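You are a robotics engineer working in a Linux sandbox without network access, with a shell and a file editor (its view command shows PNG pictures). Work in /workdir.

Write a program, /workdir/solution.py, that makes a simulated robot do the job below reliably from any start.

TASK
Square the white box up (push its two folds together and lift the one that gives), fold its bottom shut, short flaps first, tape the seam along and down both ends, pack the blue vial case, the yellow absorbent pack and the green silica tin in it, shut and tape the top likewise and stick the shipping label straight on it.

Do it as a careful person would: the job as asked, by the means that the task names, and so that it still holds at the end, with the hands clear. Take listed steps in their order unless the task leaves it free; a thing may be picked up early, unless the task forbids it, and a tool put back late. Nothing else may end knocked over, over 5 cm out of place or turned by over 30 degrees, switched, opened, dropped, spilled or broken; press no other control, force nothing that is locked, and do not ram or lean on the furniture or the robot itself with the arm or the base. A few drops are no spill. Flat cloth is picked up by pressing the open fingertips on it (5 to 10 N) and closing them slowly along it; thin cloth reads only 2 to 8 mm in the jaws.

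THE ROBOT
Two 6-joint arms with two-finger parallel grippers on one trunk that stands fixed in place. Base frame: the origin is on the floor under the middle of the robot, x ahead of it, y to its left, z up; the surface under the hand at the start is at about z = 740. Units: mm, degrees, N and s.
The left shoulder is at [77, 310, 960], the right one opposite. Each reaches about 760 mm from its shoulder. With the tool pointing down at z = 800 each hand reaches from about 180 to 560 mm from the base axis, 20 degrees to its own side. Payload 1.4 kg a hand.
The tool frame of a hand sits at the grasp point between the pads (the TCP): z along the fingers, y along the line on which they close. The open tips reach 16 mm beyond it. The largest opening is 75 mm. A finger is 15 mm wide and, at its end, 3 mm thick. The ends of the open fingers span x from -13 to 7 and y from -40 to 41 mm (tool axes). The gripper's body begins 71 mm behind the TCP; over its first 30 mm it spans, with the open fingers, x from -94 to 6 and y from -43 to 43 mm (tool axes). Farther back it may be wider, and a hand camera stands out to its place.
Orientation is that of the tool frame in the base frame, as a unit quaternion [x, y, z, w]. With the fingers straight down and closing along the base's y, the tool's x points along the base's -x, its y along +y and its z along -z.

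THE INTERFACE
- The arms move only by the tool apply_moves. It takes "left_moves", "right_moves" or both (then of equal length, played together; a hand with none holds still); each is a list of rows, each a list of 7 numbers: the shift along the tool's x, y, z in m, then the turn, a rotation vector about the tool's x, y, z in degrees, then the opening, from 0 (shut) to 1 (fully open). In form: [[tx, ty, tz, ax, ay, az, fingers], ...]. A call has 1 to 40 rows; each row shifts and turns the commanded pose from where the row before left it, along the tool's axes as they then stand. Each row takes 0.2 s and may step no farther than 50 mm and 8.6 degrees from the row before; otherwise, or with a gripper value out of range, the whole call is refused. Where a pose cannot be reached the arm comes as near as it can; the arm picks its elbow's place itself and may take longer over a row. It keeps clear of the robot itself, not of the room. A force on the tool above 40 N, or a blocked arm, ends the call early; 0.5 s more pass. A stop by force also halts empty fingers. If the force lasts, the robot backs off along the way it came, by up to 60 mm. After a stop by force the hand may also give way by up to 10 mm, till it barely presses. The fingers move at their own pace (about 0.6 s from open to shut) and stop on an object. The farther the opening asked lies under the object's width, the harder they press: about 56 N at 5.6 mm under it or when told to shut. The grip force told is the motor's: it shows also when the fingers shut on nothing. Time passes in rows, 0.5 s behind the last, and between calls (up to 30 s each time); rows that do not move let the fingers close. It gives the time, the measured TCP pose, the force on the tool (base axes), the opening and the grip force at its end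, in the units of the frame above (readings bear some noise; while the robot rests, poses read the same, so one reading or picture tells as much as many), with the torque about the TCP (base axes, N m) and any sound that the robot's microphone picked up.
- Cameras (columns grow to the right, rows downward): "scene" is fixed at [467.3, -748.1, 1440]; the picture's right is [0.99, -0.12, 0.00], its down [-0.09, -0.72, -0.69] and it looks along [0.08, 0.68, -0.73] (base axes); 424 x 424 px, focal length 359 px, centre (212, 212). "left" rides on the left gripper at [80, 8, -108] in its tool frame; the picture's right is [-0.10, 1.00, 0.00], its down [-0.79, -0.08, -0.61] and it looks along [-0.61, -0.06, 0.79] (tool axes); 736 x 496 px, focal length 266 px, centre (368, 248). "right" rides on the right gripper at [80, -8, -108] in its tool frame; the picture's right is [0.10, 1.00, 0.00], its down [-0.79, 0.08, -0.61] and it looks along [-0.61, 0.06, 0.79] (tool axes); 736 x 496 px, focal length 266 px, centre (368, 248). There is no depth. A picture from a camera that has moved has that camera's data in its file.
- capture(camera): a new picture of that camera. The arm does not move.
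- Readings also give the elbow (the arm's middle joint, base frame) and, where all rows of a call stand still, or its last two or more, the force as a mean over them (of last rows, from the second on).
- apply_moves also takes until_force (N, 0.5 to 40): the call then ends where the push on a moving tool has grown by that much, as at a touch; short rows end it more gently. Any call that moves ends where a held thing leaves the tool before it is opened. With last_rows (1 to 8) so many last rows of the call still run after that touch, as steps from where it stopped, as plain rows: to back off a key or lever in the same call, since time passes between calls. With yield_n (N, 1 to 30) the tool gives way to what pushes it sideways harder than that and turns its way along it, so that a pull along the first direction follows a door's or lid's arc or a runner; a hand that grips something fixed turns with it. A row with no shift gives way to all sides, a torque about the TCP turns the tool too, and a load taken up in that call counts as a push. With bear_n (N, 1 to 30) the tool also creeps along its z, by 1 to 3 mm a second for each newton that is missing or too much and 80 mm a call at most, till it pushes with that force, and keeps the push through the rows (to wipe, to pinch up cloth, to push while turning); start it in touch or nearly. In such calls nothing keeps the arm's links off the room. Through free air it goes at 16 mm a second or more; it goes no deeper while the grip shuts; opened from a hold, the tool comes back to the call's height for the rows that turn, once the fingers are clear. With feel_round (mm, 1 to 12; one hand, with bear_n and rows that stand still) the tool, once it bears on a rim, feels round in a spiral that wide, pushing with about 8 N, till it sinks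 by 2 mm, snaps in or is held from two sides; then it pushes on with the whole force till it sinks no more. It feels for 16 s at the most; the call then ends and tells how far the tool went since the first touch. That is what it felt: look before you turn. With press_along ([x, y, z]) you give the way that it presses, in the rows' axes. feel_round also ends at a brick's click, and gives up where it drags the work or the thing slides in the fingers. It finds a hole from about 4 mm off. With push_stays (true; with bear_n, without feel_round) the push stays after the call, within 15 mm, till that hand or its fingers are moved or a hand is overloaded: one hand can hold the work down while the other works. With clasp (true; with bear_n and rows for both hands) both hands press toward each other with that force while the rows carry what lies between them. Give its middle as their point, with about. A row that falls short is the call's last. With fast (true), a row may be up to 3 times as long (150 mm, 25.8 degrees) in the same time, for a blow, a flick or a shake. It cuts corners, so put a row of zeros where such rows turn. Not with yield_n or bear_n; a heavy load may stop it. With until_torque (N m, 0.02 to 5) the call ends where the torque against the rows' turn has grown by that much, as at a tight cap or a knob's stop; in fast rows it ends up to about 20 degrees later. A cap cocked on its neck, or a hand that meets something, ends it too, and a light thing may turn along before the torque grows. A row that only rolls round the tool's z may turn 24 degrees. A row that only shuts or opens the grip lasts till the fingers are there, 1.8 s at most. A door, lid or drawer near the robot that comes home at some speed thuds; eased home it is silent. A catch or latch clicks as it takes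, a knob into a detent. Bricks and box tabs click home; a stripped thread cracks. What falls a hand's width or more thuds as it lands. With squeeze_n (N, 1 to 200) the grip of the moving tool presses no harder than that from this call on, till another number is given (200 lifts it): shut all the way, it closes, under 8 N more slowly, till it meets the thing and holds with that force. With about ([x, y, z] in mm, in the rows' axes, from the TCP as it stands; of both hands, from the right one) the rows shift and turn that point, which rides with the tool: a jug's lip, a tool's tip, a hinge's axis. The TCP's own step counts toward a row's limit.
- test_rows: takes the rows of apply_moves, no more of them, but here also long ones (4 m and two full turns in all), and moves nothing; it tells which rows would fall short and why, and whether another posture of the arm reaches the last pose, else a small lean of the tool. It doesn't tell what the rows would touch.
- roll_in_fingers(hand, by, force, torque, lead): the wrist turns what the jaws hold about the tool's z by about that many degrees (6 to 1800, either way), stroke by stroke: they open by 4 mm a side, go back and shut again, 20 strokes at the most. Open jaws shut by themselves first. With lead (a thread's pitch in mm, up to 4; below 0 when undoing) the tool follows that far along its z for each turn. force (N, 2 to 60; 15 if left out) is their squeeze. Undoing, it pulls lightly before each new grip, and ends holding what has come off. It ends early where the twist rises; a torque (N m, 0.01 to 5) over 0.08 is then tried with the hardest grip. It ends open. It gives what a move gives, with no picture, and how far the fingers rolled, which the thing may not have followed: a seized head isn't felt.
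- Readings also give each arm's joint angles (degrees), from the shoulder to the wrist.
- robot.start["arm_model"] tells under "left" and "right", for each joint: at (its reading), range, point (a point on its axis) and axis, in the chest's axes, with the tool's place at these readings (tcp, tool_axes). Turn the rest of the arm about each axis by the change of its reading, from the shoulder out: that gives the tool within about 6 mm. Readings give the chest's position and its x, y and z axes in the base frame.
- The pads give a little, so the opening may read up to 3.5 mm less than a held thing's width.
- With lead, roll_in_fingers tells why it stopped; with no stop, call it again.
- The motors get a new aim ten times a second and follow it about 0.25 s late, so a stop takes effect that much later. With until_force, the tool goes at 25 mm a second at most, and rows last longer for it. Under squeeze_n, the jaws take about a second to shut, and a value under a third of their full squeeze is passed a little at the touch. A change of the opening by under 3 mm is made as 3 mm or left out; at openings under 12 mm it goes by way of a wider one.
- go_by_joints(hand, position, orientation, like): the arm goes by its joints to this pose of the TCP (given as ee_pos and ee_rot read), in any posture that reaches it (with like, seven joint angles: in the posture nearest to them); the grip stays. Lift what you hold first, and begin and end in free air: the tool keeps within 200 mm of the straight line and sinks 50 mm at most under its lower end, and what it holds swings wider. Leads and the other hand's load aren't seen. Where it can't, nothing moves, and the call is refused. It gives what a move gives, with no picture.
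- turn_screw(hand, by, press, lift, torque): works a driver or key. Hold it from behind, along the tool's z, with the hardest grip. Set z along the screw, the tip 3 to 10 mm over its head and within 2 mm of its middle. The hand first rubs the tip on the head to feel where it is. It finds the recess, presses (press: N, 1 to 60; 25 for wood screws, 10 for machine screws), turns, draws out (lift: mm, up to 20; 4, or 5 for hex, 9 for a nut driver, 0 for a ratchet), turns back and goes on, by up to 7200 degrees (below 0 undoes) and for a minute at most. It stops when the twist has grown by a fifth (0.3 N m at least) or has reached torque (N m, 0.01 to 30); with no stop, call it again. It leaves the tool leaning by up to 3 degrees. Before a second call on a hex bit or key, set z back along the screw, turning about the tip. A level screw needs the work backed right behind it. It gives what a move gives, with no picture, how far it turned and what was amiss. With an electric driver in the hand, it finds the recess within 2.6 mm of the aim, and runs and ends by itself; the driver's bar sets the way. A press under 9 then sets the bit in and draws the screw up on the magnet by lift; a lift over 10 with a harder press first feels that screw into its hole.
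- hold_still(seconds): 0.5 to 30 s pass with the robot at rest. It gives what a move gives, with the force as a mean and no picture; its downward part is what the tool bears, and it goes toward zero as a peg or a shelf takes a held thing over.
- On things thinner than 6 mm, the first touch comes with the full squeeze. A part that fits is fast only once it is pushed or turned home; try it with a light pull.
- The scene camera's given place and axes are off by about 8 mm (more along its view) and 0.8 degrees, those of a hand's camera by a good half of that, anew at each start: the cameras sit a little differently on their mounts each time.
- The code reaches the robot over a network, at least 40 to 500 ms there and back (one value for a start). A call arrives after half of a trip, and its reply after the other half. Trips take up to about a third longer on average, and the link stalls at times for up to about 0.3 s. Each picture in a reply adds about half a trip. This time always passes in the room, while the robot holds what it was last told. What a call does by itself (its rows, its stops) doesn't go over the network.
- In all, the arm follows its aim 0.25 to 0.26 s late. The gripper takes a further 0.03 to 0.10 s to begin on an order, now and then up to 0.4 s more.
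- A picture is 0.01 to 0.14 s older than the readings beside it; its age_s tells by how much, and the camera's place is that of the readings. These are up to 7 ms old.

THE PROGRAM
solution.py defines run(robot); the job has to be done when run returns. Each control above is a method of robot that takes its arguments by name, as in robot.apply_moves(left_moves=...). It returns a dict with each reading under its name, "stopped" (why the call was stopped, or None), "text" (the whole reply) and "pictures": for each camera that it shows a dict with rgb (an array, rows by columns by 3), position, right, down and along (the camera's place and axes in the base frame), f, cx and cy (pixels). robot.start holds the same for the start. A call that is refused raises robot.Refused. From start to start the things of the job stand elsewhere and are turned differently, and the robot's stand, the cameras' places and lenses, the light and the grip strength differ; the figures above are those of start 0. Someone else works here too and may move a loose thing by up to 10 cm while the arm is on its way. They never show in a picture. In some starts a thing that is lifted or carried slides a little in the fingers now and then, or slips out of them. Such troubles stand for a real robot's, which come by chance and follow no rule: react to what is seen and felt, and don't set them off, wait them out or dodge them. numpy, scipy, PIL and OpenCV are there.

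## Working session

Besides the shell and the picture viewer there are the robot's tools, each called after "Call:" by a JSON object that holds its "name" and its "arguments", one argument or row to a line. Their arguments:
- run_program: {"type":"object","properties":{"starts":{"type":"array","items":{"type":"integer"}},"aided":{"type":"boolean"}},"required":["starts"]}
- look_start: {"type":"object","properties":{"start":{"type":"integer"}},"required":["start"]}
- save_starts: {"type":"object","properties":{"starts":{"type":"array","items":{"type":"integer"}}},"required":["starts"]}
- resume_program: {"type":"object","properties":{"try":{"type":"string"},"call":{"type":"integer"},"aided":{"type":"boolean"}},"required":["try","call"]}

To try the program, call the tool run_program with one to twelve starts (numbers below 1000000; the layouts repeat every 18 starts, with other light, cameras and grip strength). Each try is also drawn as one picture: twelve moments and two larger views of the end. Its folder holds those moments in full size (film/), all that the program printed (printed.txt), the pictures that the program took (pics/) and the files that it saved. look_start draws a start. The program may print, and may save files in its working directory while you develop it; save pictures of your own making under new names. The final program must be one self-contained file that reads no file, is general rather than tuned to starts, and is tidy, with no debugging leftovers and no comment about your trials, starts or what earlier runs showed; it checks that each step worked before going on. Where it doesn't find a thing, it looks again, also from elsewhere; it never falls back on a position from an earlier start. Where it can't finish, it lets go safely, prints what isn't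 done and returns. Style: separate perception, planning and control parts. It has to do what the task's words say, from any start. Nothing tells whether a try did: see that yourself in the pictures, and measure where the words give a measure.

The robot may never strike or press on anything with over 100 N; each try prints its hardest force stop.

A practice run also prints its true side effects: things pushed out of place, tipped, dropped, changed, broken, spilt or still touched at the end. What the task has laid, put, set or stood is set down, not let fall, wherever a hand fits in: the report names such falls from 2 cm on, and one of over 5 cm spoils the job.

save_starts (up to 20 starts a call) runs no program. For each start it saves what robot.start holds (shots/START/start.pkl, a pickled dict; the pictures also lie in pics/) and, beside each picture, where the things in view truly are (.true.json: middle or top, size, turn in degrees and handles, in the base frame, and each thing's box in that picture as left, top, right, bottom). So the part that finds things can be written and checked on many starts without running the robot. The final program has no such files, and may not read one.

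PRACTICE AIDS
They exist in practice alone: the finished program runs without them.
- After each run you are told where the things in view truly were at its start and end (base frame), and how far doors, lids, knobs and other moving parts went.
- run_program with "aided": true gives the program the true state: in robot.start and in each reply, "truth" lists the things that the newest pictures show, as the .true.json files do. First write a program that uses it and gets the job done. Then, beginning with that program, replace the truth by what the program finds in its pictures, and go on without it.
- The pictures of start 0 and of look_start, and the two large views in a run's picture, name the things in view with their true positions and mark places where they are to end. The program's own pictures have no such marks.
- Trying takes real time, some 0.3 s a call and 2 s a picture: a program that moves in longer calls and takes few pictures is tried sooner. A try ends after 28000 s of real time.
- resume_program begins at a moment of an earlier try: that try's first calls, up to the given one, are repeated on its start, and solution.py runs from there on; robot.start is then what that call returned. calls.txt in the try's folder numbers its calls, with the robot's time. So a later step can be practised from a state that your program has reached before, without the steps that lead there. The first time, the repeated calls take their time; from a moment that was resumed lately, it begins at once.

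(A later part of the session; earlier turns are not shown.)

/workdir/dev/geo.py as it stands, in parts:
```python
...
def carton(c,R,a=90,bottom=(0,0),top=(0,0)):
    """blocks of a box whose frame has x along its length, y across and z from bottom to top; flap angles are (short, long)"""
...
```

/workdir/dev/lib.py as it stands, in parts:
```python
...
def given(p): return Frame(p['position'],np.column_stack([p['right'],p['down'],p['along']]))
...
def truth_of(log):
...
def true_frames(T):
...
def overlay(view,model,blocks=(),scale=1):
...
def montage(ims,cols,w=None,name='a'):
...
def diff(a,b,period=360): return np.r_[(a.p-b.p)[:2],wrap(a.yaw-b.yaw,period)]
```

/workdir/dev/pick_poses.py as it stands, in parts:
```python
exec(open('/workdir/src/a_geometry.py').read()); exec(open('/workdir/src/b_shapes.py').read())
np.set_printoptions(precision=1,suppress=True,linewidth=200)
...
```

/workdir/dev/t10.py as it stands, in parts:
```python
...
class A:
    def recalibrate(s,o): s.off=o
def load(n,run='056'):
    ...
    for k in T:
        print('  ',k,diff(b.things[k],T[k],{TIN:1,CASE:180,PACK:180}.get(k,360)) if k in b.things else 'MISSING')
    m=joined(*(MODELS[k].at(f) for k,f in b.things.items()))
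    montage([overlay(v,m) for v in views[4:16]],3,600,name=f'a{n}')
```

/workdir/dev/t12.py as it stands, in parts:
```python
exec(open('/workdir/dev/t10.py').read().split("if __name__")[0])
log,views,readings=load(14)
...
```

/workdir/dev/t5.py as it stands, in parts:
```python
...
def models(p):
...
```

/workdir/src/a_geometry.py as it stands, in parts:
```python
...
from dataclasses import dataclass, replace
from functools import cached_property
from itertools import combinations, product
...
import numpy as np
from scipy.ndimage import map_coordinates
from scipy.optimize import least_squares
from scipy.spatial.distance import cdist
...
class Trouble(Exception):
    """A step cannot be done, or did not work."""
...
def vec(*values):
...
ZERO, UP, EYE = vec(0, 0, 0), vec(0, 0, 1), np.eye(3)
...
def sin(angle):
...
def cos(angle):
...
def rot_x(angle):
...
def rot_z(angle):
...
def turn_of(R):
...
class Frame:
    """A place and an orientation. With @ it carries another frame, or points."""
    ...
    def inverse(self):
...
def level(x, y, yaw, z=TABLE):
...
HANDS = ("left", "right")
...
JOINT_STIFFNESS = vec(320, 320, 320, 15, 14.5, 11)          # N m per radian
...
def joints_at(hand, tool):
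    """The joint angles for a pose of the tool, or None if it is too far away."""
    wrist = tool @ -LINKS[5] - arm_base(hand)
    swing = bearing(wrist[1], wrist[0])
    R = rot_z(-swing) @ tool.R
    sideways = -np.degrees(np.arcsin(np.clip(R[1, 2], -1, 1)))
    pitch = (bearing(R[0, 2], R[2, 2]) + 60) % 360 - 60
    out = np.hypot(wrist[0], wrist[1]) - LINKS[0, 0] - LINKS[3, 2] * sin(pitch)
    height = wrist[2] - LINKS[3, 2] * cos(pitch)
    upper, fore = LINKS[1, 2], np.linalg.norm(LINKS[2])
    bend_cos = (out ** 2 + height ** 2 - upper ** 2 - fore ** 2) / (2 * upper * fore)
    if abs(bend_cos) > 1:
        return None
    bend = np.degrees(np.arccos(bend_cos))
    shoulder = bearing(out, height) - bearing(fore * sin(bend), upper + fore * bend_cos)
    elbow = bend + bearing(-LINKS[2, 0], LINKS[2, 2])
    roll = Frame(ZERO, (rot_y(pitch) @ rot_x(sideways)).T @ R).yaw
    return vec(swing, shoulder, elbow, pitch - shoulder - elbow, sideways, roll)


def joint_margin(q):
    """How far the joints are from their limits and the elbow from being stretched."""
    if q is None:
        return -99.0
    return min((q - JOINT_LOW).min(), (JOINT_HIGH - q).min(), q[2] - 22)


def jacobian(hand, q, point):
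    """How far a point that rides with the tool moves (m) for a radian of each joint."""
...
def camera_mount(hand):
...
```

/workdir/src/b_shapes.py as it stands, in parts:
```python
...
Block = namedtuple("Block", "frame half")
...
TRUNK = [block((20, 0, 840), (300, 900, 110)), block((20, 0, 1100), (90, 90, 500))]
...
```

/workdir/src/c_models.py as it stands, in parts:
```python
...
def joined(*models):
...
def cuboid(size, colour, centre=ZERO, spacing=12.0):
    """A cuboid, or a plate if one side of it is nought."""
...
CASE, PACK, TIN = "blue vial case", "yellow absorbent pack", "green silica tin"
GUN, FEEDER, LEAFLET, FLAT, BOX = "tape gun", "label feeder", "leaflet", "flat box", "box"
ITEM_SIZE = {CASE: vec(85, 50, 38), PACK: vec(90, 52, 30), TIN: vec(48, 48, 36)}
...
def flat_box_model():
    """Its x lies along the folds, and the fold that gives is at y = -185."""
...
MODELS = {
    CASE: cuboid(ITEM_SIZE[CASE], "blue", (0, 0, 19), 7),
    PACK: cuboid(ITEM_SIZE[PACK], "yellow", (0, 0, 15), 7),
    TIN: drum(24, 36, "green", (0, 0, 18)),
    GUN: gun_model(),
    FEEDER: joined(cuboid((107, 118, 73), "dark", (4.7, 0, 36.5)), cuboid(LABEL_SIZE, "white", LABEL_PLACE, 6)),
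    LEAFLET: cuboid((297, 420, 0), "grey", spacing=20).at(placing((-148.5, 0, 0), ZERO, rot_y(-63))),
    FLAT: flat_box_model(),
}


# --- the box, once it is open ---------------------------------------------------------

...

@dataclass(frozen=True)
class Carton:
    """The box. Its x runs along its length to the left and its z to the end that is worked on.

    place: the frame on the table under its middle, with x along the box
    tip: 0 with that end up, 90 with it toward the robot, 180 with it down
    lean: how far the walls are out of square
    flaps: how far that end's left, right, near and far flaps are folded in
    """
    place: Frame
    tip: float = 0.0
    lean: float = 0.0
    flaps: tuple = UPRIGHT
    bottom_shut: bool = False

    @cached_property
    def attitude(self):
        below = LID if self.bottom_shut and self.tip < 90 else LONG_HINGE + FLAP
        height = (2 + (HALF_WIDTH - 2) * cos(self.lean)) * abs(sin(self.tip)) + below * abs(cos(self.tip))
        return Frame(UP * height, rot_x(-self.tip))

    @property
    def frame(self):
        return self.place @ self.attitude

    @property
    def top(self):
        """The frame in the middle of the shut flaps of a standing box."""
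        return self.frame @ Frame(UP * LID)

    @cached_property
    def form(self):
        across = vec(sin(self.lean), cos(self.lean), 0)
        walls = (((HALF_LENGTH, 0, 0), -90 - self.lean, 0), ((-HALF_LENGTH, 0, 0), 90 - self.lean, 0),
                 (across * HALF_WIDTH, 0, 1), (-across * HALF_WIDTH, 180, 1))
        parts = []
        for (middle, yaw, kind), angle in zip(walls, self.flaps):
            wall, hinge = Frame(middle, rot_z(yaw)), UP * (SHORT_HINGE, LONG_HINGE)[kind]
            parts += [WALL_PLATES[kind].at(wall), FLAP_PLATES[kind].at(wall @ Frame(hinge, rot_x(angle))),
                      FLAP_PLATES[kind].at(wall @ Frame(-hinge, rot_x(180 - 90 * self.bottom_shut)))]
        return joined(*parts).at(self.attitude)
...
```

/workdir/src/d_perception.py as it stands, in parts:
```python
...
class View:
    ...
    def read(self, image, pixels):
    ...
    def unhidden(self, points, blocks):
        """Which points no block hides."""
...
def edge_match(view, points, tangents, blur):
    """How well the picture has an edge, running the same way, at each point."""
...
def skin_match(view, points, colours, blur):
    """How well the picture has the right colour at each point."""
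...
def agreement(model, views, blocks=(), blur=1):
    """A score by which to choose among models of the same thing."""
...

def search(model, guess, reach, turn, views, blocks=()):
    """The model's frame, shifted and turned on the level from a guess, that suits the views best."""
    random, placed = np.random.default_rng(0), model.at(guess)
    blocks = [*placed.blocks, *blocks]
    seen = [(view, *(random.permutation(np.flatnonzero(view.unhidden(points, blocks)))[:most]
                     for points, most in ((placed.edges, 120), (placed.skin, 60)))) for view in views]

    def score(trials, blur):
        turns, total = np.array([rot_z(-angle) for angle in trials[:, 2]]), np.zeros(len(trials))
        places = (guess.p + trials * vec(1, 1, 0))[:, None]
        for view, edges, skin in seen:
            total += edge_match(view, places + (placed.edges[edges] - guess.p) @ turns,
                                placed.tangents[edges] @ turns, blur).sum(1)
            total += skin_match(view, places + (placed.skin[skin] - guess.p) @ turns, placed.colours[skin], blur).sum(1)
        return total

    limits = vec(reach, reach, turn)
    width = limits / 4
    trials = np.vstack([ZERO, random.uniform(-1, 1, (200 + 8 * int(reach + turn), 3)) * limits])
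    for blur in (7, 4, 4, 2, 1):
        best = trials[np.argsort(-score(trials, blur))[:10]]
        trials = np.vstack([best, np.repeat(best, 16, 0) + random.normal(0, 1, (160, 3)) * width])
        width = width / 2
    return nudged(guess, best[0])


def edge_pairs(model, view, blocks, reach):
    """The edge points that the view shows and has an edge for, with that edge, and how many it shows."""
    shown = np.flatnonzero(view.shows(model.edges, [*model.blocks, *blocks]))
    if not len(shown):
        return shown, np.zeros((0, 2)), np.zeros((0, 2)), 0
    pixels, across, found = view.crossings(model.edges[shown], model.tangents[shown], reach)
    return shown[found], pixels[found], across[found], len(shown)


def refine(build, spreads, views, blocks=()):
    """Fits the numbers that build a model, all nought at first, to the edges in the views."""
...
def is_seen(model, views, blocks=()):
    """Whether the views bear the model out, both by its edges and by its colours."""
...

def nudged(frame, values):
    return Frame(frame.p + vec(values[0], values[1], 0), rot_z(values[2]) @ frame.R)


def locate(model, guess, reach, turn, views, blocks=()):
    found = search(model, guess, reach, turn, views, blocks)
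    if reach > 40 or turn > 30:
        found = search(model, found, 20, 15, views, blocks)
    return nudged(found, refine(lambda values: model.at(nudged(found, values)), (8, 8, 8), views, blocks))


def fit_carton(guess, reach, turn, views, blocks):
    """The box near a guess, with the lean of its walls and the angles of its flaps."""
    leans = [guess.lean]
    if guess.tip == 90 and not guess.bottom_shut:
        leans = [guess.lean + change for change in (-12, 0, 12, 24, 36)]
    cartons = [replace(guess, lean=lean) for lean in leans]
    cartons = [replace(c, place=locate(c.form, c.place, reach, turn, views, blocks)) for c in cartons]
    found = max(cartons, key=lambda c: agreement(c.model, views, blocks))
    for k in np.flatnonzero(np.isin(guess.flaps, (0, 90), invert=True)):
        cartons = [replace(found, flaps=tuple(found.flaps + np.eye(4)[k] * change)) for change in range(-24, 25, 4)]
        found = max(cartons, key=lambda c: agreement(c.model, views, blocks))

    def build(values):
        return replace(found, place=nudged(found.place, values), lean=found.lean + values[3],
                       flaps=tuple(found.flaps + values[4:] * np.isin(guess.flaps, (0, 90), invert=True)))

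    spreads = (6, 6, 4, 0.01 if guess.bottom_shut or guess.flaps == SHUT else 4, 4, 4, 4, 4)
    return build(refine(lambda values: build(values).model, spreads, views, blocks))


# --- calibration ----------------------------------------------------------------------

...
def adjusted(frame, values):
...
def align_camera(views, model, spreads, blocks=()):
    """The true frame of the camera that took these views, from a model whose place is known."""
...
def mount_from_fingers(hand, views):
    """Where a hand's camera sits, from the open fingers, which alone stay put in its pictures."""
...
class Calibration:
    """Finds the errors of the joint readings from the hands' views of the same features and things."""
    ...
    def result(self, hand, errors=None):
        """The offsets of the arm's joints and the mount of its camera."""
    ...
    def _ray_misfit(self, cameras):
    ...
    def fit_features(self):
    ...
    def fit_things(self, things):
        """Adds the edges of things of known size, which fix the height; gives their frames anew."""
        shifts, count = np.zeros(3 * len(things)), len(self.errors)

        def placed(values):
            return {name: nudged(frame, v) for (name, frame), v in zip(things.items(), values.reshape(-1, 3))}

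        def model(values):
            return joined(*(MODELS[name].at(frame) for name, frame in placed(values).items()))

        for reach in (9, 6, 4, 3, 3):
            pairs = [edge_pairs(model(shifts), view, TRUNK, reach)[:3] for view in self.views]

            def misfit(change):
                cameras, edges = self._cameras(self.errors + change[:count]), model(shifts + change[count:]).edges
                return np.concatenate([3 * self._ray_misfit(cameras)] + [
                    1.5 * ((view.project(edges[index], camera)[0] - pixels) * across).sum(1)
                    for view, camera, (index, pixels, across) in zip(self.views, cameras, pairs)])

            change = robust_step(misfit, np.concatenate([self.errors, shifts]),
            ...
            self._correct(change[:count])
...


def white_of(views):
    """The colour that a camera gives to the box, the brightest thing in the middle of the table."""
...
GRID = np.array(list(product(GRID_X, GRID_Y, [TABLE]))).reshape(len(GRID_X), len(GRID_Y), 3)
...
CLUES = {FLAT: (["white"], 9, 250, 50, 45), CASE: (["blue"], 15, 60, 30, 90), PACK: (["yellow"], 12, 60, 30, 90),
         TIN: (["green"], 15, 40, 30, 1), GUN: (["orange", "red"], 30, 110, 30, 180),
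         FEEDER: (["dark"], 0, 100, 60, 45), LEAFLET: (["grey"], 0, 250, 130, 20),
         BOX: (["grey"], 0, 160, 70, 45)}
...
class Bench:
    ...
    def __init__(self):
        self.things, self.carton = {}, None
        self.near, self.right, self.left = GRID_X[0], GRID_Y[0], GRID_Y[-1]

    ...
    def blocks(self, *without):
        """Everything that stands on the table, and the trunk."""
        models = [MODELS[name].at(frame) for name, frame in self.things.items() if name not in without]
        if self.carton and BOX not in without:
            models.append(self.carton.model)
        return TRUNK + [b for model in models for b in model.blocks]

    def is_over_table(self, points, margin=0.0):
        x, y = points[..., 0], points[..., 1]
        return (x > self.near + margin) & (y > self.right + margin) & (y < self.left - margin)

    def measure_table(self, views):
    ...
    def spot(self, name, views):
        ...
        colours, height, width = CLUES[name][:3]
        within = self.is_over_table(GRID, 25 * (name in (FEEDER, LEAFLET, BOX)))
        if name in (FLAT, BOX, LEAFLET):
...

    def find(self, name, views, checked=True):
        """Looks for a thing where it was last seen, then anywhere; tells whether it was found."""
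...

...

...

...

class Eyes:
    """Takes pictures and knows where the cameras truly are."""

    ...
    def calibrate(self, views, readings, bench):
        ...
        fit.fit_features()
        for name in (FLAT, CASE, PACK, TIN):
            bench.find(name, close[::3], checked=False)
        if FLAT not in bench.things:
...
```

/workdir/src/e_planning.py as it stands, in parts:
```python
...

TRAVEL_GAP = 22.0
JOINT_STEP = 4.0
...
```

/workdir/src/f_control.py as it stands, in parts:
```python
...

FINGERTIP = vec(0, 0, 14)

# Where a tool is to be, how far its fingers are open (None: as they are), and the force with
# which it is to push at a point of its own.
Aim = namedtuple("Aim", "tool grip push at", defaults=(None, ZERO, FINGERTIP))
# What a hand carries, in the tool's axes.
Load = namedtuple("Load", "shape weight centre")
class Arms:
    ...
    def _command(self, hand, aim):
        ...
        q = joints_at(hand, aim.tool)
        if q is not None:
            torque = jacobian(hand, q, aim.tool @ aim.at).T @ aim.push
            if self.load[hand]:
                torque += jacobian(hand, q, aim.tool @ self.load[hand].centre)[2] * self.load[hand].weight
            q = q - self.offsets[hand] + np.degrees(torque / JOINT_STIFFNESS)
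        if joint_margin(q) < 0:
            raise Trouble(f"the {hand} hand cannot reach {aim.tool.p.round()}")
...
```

```bash
cd /workdir && python - <<'EOF'
import re
def sub(path, a, b, n=1):
    s=open(path).read(); assert s.count(a)>=1, (path,a[:50]); open(path,'w').write(s.replace(a,b) if n==0 else s.replace(a,b,n))
A='src/a_geometry.py'
sub(A,'from functools import cached_property','from functools import cached_property, lru_cache, partial')
sub(A,'from scipy.ndimage import map_coordinates\n','')
sub(A,'"""The joint angles for a pose of the tool, or None if it is too far away."""','"""The joint angles for a pose of the tool; they pass their limits if it is out of reach."""')
sub(A,'''    if abs(bend_cos) > 1:
        return None
    bend = np.degrees(np.arccos(bend_cos))
''','''    bend = np.degrees(np.arccos(np.clip(bend_cos, -1, 1)) - 2 * max(bend_cos - 1, 0))
''')
sub(A,'''    if q is None:
        return -99.0
''','')
F='src/f_control.py'
sub(F,'''        if q is not None:
            torque = jacobian(hand, q, aim.tool @ aim.at).T @ aim.push
            if self.load[hand]:
                torque += jacobian(hand, q, aim.tool @ self.load[hand].centre)[2] * self.load[hand].weight
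            q = q - self.offsets[hand] + np.degrees(torque / JOINT_STIFFNESS)
''','''        torque = jacobian(hand, q, aim.tool @ aim.at).T @ aim.push
        if self.load[hand]:
            torque += jacobian(hand, q, aim.tool @ self.load[hand].centre)[2] * self.load[hand].weight
        q = q - self.offsets[hand] + np.degrees(torque / JOINT_STIFFNESS)
''')
sub(F,'''FINGERTIP = vec(0, 0, 14)

# Where a tool is to be, how far its fingers are open (None: as they are), and the force with
# which it is to push at a point of its own.
Aim = namedtuple("Aim", "tool grip push at", defaults=(None, ZERO, FINGERTIP))
''','')
C='src/c_models.py'
s=open(C).read()
i=s.index('# --- the box, once it is open')
s=s[:i]+'''@dataclass(frozen=True)
class Thing:
    name: str
    place: Frame

    @property
    def form(self):
        return MODELS[self.name]

    @cached_property
    def model(self):
        return self.form.at(self.place)

    def at(self, place):
        return replace(self, place=place)


# --- the box, once it is open ---------------------------------------------------------

HALF_LENGTH, HALF_WIDTH, FLAP, HALF_CARD = 112.0, 77.0, 75.0, 2.0
SHORT_HINGE, LONG_HINGE, LID = 47.0, 51.0, 53.0
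WALL_PLATES = [cuboid((2 * HALF_WIDTH, 0, 2 * SHORT_HINGE), "grey"), cuboid((2 * HALF_LENGTH, 0, 2 * LONG_HINGE), "grey")]
FLAP_PLATES = [cuboid((2 * half - 8, 0, FLAP), "grey", UP * FLAP / 2) for half in (HALF_WIDTH, HALF_LENGTH)]
UPRIGHT, SHUT = (0.0, 0.0, 0.0, 0.0), (90.0, 90.0, 90.0, 90.0)


@lru_cache(maxsize=256)
def carton_form(lean, flaps, bottom_shut):
    across = vec(sin(lean), cos(lean), 0)
    walls = (((HALF_LENGTH, 0, 0), -90 - lean, 0), ((-HALF_LENGTH, 0, 0), 90 - lean, 0),
             (across * HALF_WIDTH, 0, 1), (-across * HALF_WIDTH, 180, 1))
    parts = []
    for (middle, yaw, kind), angle in zip(walls, flaps):
        wall, hinge = Frame(middle, rot_z(yaw)), UP * (SHORT_HINGE, LONG_HINGE)[kind]
        parts += [WALL_PLATES[kind].at(wall), FLAP_PLATES[kind].at(wall @ Frame(hinge, rot_x(angle))),
                  FLAP_PLATES[kind].at(wall @ Frame(-hinge, rot_x(180 - 90 * bottom_shut)))]
    return joined(*parts)


@dataclass(frozen=True)
class Carton(Thing):
    """The box. Its x runs along its length to the left and its z to the end that is worked on.

    place: the frame on the table under its middle, with x along the box
    tip: 0 with that end up, 90 with it toward the robot, 180 with it down
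    lean: how far the walls are out of square
    flaps: how far that end's left, right, near and far flaps are folded in
    """
    tip: float = 0.0
    lean: float = 0.0
    flaps: tuple = UPRIGHT
    bottom_shut: bool = False

    @property
    def depth(self):
        """How far the end that points down lies from the middle."""
        return LID if self.bottom_shut and self.tip < 90 else LONG_HINGE + FLAP

    @cached_property
    def attitude(self):
        half_width = HALF_CARD + HALF_WIDTH * cos(self.lean)
        return Frame(UP * (half_width * abs(sin(self.tip)) + self.depth * abs(cos(self.tip))), rot_x(-self.tip))

    @property
    def frame(self):
        return self.place @ self.attitude

    @property
    def top(self):
        """The frame in the middle of the shut flaps of a standing box."""
        return self.frame @ Frame(UP * LID)

    @property
    def form(self):
        return carton_form(self.lean, self.flaps, self.bottom_shut).at(self.attitude)

    @property
    def solid(self):
        """The model with the room between the walls filled."""
        inside = 2 * vec(HALF_LENGTH - HALF_WIDTH * abs(sin(self.lean)), HALF_WIDTH * cos(self.lean), SHORT_HINGE)
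        return self.model._replace(blocks=[*self.model.blocks, Block(self.frame, inside / 2)])
'''
s=s.replace('''    FLAT: flat_box_model(),
}


''','''    FLAT: flat_box_model(),
}


''')
open(C,'w').write(s)

D='src/d_perception.py'
s=open(D).read()
i=s.index('def search(model'); j=s.index('def edge_pairs')
s=s[:i]+'''def nudged(frame, values):
    return frame @ Frame((values[0], values[1], 0), rot_z(values[2]))


def search(form, guess, reach, turn, views, blocks=()):
    """The frame, shifted and turned in its own plane from a guess, in which a form suits the views best."""
    random, placed = np.random.default_rng(0), form.at(guess)
    blocks = [*placed.blocks, *blocks]
    seen = [(view, *(random.permutation(np.flatnonzero(view.unhidden(points, blocks)))[:most]
                     for points, most in ((placed.edges, 120), (placed.skin, 60)))) for view in views]

    def score(trials, blur):
        turns, total = np.array([rot_z(-angle) for angle in trials[:, 2]]) @ guess.R.T, np.zeros(len(trials))
        places = (guess @ (trials * vec(1, 1, 0)))[:, None]
        for view, edges, skin in seen:
            total += edge_match(view, places + form.edges[edges] @ turns, form.tangents[edges] @ turns, blur).sum(1)
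            total += skin_match(view, places + form.skin[skin] @ turns, form.colours[skin], blur).sum(1)
        return total

    limits = vec(reach, reach, turn)
    width = limits / 4
    trials = np.vstack([ZERO, random.uniform(-1, 1, (200 + 8 * int(reach + turn), 3)) * limits])
    for blur in (7, 4, 4, 2, 1):
        best = trials[np.argsort(-score(trials, blur))[:10]]
        trials = np.vstack([best, np.repeat(best, 16, 0) + random.normal(0, 1, (160, 3)) * width])
        width = width / 2
    return nudged(guess, best[0])


'''+s[j:]
i=s.index('def nudged(frame, values):\n    return Frame(frame.p'); j=s.index('# --- calibration')
s=s[:i]+'''def locate(form, guess, reach, turn, views, blocks=()):
    found = search(form, guess, reach, turn, views, blocks)
    if reach > 40 or turn > 30:
        found = search(form, found, 20, 15, views, blocks)
    return nudged(found, refine(lambda values: form.at(nudged(found, values)), (8, 8, 8), views, blocks))


def fit_thing(guess, reach, turn, views, blocks):
    if guess.name == BOX:
        return fit_carton(guess, reach, turn, views, blocks)
    return guess.at(locate(guess.form, guess.place, reach, 1 if guess.name == TIN else turn, views, blocks))


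def fit_carton(guess, reach, turn, views, blocks):
    """The box near a guess, with the lean of its walls and the angles of the flaps that are ajar."""
    def best(cartons):
        return max(cartons, key=lambda carton: agreement(carton.model, views, blocks))

    loose = not guess.bottom_shut and guess.flaps != SHUT
    leans = guess.lean + (vec(-24, -12, 0, 12, 24) if loose and guess.tip == 90 else vec(0))
    cartons = [replace(guess, lean=lean) for lean in leans]
    found = best(c.at(locate(c.form, c.place, reach, turn, views, blocks)) for c in cartons)
    ajar = np.isin(guess.flaps, (0, 90), invert=True)
    for flap in np.eye(4)[ajar]:
        found = best(replace(found, flaps=tuple(found.flaps + flap * change)) for change in range(-28, 29, 4))

    def build(values):
        return replace(found, place=nudged(found.place, values), lean=found.lean + values[3] * loose,
                       flaps=tuple(found.flaps + values[4:] * ajar))

    return build(refine(lambda values: build(values).model, (6, 6, 4, 4, 4, 4, 4, 4), views, blocks))


def fit_held(thing, tool, views, blocks):
    """A thing in the fingers, which may have slid between them."""
    jaws = tool @ Frame(ZERO, rot_x(90))
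    within = jaws.inverse @ thing.place
    form = thing.form.at(within)
    jaws = search(form, jaws, 14, 10, views, blocks)
    values = refine(lambda values: form.at(adjusted(jaws, values)), (5, 5, 2, 1.5, 1.5, 4), views, blocks)
    return thing.at(adjusted(jaws, values) @ within)


'''+s[j:]
s=s.replace('''            return {name: nudged(frame, v) for (name, frame), v in zip(things.items(), values.reshape(-1, 3))}

        def model(values):
            return joined(*(MODELS[name].at(frame) for name, frame in placed(values).items()))
''','''            return [thing.at(nudged(thing.place, v)) for thing, v in zip(things, values.reshape(-1, 3))]

        def model(values):
            return joined(*(thing.model for thing in placed(values)))
''').replace("which fix the height; gives their frames anew.","which fix the height; gives the things anew.")
s=s.replace('''        self.things, self.carton = {}, None
''','''        self.things = {}
''')
s=s.replace('''        models = [MODELS[name].at(frame) for name, frame in self.things.items() if name not in without]
        if self.carton and BOX not in without:
            models.append(self.carton.model)
        return TRUNK + [b for model in models for b in model.blocks]

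    def is_over_table(self, points, margin=0.0):
        x, y = points[..., 0], points[..., 1]
        return (x > self.near + margin) & (y > self.right + margin) & (y < self.left - margin)
''','''        return TRUNK + [b for name, thing in self.things.items() if name not in without for b in thing.model.blocks]

    def put(self, thing):
        self.things[thing.name] = thing

    def inset(self, points):
        """How far points lie inside the table's edges."""
        x, y = points[..., 0], points[..., 1]
        return np.minimum(x - self.near, np.minimum(y - self.right, self.left - y))
''')
s=s.replace("within = self.is_over_table(GRID, 25 * (name in (FEEDER, LEAFLET, BOX)))","within = self.inset(GRID) > 25 * (name in (FEEDER, LEAFLET, BOX))")
i=s.index('    def find(self, name, views, checked=True)'); j=s.index('class Eyes')
s=s[:i]+'''    def find(self, name, views, others=()):
        """Looks for a thing as it is expected, then anywhere, also in the other states given.

        Tells whether it was found.
        """
        blocks, known = self.blocks(name), self.things.get(name)

        def guesses():
            if known:
                yield [known], 20, 8
                yield [known, *others], 70, 25
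            spot = self.spot(name, views)
            if spot is not None:
                place = level(750 if name == LEAFLET else spot[0], spot[1], known.place.yaw if known else 0)
                yield [thing.at(place) for thing in (known or Thing(name, place), *others)], *CLUES[name][3:]

        for things, reach, turn in guesses():
            found = max((fit_thing(thing, reach, turn, views, blocks) for thing in things),
                        key=lambda thing: agreement(thing.model, views, blocks))
            if is_seen(found.model, views, blocks):
                self.put(found)
                return True
        return False


'''+s[j:]
i=s.index('        for name in (FLAT, CASE, PACK, TIN):\n            bench.find(name, close[::3]')
s=s[:i]+'''        spots = {name: bench.spot(name, close) for name in (FLAT, *ITEM_SIZE)}
        rough = [fit_thing(Thing(name, level(*spot[:2], 0)), *CLUES[name][3:], close[::3], TRUNK)
                 for name, spot in spots.items() if spot is not None]
        if not rough:
            raise Trouble("neither the box nor what goes in it is to be seen")
        for thing in fit.fit_things(rough):
            bench.put(thing)
        self.mounts = {hand: fit.result(hand)[1] for hand in HANDS}
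        self.arms.recalibrate({hand: fit.result(hand)[0] for hand in HANDS})
        bench.measure_table(close)
        for name in MODELS:
            if not bench.find(name, close):
                bench.things.pop(name, None)
        known = joined(*(thing.model for thing in bench.things.values()))
        self.scene = align_camera(of["scene"], known, vec(6, 6, 10, 0.7, 0.7, 0.7), TRUNK)
'''
open(D,'w').write(s)
sub('dev/t10.py',"diff(b.things[k],T[k]","diff(b.things[k].place,T[k]")
sub('dev/t10.py',"    m=joined(*(MODELS[k].at(f) for k,f in b.things.items()))\n    montage([overlay(v,m) for v in views[4:16]],3,600,name=f'a{n}')\n","    print('  found',len(b.things),{k[:4]:(*t.place.p[:2].round().astype(int).tolist(),round(t.place.yaw)) for k,t in b.things.items()}); pickle.dump((b.near,b.right,b.left,{k:(*t.place.p[:2],t.place.yaw) for k,t in b.things.items()}),open(f'/workdir/dev/bench{n}.pkl','wb'))\n")
sub('src/e_planning.py','TRAVEL_GAP = 22.0','''FINGERTIP = vec(0, 0, 15)

# Where a tool is to be, how far its fingers are open (None: as they are), and the force with
# which it is to push at a point of its own.
Aim = namedtuple("Aim", "tool grip push at", defaults=(None, ZERO, FINGERTIP))

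TRAVEL_GAP = 22.0''')
EOF
(python dev/t10.py 1 4 8 > /tmp/a.txt &  python dev/t10.py 13 14 > /tmp/b.txt; wait; cat /tmp/a.txt /tmp/b.txt | cut -c1-220)
```

```text
start 1 time 22.7 table 365 -575 675 {'left': array([ 0.5,  0.1, -1.2,  0.5,  1.1,  1.4]), 'right': array([ 0.6, -0.3, -0.2, -0.6,  1.9, -0.4])}
   blue vial case [5.8 2.4 0.7]
   yellow absorbent pack [ 5.2  0.  -0.2]
   green silica tin [ 3.5 -2.   0.2]
   tape gun [ 2.5 -1.  -0.4]
   label feeder [ 5.4  1.9 -0.1]
   flat box [ 4.9 -0.3  0. ]
  found 7 {'flat': (515, -71, -8), 'blue': (461, 377, 43), 'yell': (455, 214, 38), 'gree': (448, -351, -1), 'tape': (702, -335, -2), 'labe': (769, 276, 1), 'leaf': (807, -40, 7)}
start 4 time 18.5 table 315 -620 630 {'left': array([ 1.3,  0. , -0.7,  2.3,  0.2, -5.6]), 'right': array([ 1. , -0.2, -0.4, -0.7,  1.1,  2.8])}
   blue vial case [-3.4  7.2  1.4]
   yellow absorbent pack [-2.   6.2  1.3]
   green silica tin [ 5.5  1.5 -0.2]
   tape gun [6.3 5.4 1.3]
   label feeder [-3.   9.3  0.7]
   flat box [1.3 5.6 0.9]
  found 7 {'flat': (496, -94, 1), 'blue': (487, 284, -88), 'yell': (488, 155, 81), 'gree': (406, -364, 1), 'tape': (571, -426, 11), 'labe': (638, 249, 1), 'leaf': (799, -88, 1)}
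start 8 time 18.3 table 260 -560 690 {'left': array([ 0.7,  0.1, -0.7,  2.4, -1.8,  3.4]), 'right': array([ 1. , -0.3, -0.1, -1. , -0.8,  0. ])}
   blue vial case [-5.  10.4  1.4]
   yellow absorbent pack [-8.6 14.3  1.2]
   green silica tin [ 5.6  5.8 -0.2]
   tape gun [ 7.4 14.   1.1]
   label feeder [-5.5 13.2  1.5]
   flat box [ 1.1 10.5  1.3]
  found 7 {'flat': (437, -70, -21), 'blue': (358, 245, 71), 'yell': (456, 441, -23), 'gree': (319, -283, -1), 'tape': (606, -393, -5), 'labe': (504, 276, 19), 'leaf': (697, 69, 9)}
start 13 time 21.2 table 305 -460 785 {'left': array([ 2. ,  0.1, -0.2,  2.8,  2.2,  1.9]), 'right': array([-0.2, -0. , -0.1,  0.2, -3. ,  3.1])}
   blue vial case [-12.5  13.6   1.3]
   yellow absorbent pack [-11.6  10.6   0.3]
   green silica tin [-1.   7.7 -0.2]
   tape gun [-2.1 13.3  1. ]
   label feeder [-9.5 14.7  0.5]
   flat box [-6.4 10.4  0.6]
  found 7 {'flat': (437, 93, -1), 'blue': (494, 463, 72), 'yell': (369, 366, -92), 'gree': (396, -220, 0), 'tape': (605, -237, 28), 'labe': (653, 328, -4), 'leaf': (764, 104, -1)}
start 14 time 20.5 table 270 -615 635 {'left': array([ 0.7,  0. , -0.5,  1. , -0.8,  0.2]), 'right': array([ 1. , -0.3, -0.2, -1.4,  0.6,  0.7])}
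   blue vial case [-0.6  8.8  1. ]
   yellow absorbent pack [0.9 6.7 0.4]
   green silica tin [7.9 5.5 0.1]
   tape gun [8.4 9.8 0.2]
   label feeder [1.  7.5 0.4]
   flat box [4.4 7.4 0.3]
   leaflet [8.6 8.8 0.9]
  found 7 {'flat': (469, -111, 7), 'blue': (513, 349, 25), 'yell': (353, 207, -90), 'gree': (321, -315, -1), 'tape': (614, -448, -6), 'labe': (473, 180, -9), 'leaf': (657, 23, 8)}
```

```bash
cd /workdir && cat > dev/t13.py <<'EOF'
exec(open('/workdir/dev/t10.py').read().split("if __name__")[0])
mode=sys.argv[1]
for n in (1,4,8,13,14):
    log,views,readings=load(n); T=true_frames(truth_of(log))
    of={name:[v for v in views if v.name==name] for name in CAMERAS}
    for v in views:
        v.white=white_of(of[v.name])
    close=[v for v in views if v.name in HANDS]
    if mode=='cx':
        for v in close: v.centre=v.centre+(0.5,0)
    mounts={h:mount_from_fingers(h,of[h]) for h in HANDS}
    if mode=='base': print({h[0]:np.r_[(camera_mount(h).inverse@m).p,turn_of((camera_mount(h).inverse@m).R)] for h,m in mounts.items()})
    fit=Calibration(close,readings,mounts); fit.fit_features()
    e0=fit.errors[[0,12]].copy()
    th=fit.fit_things([Thing(k,T[k]) for k in (FLAT,CASE,PACK,TIN) if k in T])
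    print(mode,n,e0,fit.errors[:12],fit.errors[12:24],diff(th[0].place,T[FLAT]) if FLAT in T else '',np.median(np.abs(fit._ray_misfit([v.camera for v in close]))).round(3))
EOF
(python dev/t13.py base > /tmp/a.txt &  python dev/t13.py cx > /tmp/b.txt; wait; cat /tmp/a.txt /tmp/b.txt | sed 's/array//g; s/  */ /g')
```

```text
{'l': ([ 1.5, 4.6, -1.4, -0.2, 0.1, -0.1]), 'r': ([-0.9, 1.6, 6.6, -0.1, -0.3, -0.5])}
base 1 [0.4 0.5] [ 0.5 0.1 -1.2 0.5 1.1 1.5 0. -0.3 -0.9 0.1 -0.1 -0.1] [ 0.6 -0.3 -0.2 -0.6 1.9 -0.4 -0.1 -0.4 0.3 0.4 0.1 0.1] [ 4.9 -0.2 0. ] 0.349
{'l': ([ 1.1, 0.1, -6.9, 0.1, 0.2, 0.4]), 'r': ([ 0.7, 0.8, 3. , -0.1, -0.2, -0.5])}
base 4 [0.9 1.1] [ 1.3 0.1 -0.7 2.3 0.2 -5.6 0.5 0.1 -1.4 0.2 -0.1 -0.4] [ 1. -0.2 -0.4 -0.7 1.1 2.8 -0.6 0.1 -1.7 0.1 -0.2 0.1] [1.3 5.5 0.9] 0.285
{'l': ([-2.2, 3.2, 0.2, -0.1, -0.1, -0.1]), 'r': ([ 0.9, 1.1, -8.7, -0.1, -0. , -0.1])}
base 8 [0.5 1. ] [ 0.7 0. -0.4 2.2 -1.7 3.3 0.2 -0.2 0.1 0.3 -0.2 -0.1] [ 1. -0.2 -0.2 -0.9 -0.8 -0. -0.2 -0.4 0.6 0.1 0.1 0.1] [ 0.9 10. 1.3] 0.403
{'l': ([3.2, 0.3, 3.4, 0. , 0.3, 0.3]), 'r': ([-0.3, -1. , -0.2, -0.1, -0.1, -0.2])}
base 13 [1.7 0. ] [ 2. 0. 0. 2.5 2.3 1.9 0.4 0.1 -1.6 0.2 -0. -0.1] [-0.3 -0.1 -0.1 0.3 -3. 3. -0.3 -0.2 -0.5 0.1 0.1 0.3] [-6.3 9.7 0.6] 0.353
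{'l': ([ 4.4, 0.2, 2.9, 0.1, 0. , -0.3]), 'r': ([-1.3, 0.1, 3. , 0. , 0. , 0.1])}
base 14 [0.4 1. ] [ 0.7 0.1 -0.6 1. -0.7 0.2 0.4 0.2 -0.9 0.3 -0.2 -0.3] [ 1. -0.3 -0.3 -1.4 0.6 0.7 -0.5 -0.3 -0.1 0.3 0.2 0.3] [4.3 7.2 0.3] 0.318
cx 1 [0.4 0.5] [ 0.5 0.1 -1.2 0.4 1.1 1.5 0.2 -0.3 -0.9 0.1 -0. -0.1] [ 0.6 -0.3 -0.2 -0.6 1.9 -0.4 0.1 -0.4 0.3 0.4 0.2 0.1] [ 4.8 -0.2 0. ] 0.35
cx 4 [0.9 1.1] [ 1.3 0.1 -0.7 2.3 0.3 -5.5 0.6 0.1 -1.6 0.2 -0.1 -0.4] [ 1. -0.2 -0.5 -0.7 1.1 2.8 -0.5 0. -1.6 0.1 -0.1 0.1] [1.3 5.6 0.9] 0.285
cx 8 [0.5 1. ] [ 0.7 0.1 -0.4 2.2 -1.7 3.3 0.3 -0.2 -0.1 0.3 -0.1 -0.1] [ 1. -0.2 -0.2 -0.9 -0.8 0. -0.1 -0.4 0.7 0.1 0.1 0.1] [ 0.7 10.2 1.3] 0.399
cx 13 [1.7 0. ] [ 2. 0. 0.1 2.4 2.3 1.8 0.5 0.1 -1.4 0.2 0. -0.1] [-0.4 -0.1 -0.1 0.4 -2.9 2.9 -0.5 -0.1 -0.1 0.1 0.2 0.4] [-5.8 9.1 0.6] 0.366
cx 14 [0.4 1. ] [ 0.7 0.1 -0.6 1. -0.7 0.3 0.6 0.2 -0.9 0.3 -0.1 -0.3] [ 1. -0.3 -0.3 -1.4 0.6 0.8 -0.3 -0.3 -0.1 0.3 0.3 0.3] [4.3 7.2 0.3] 0.32
```

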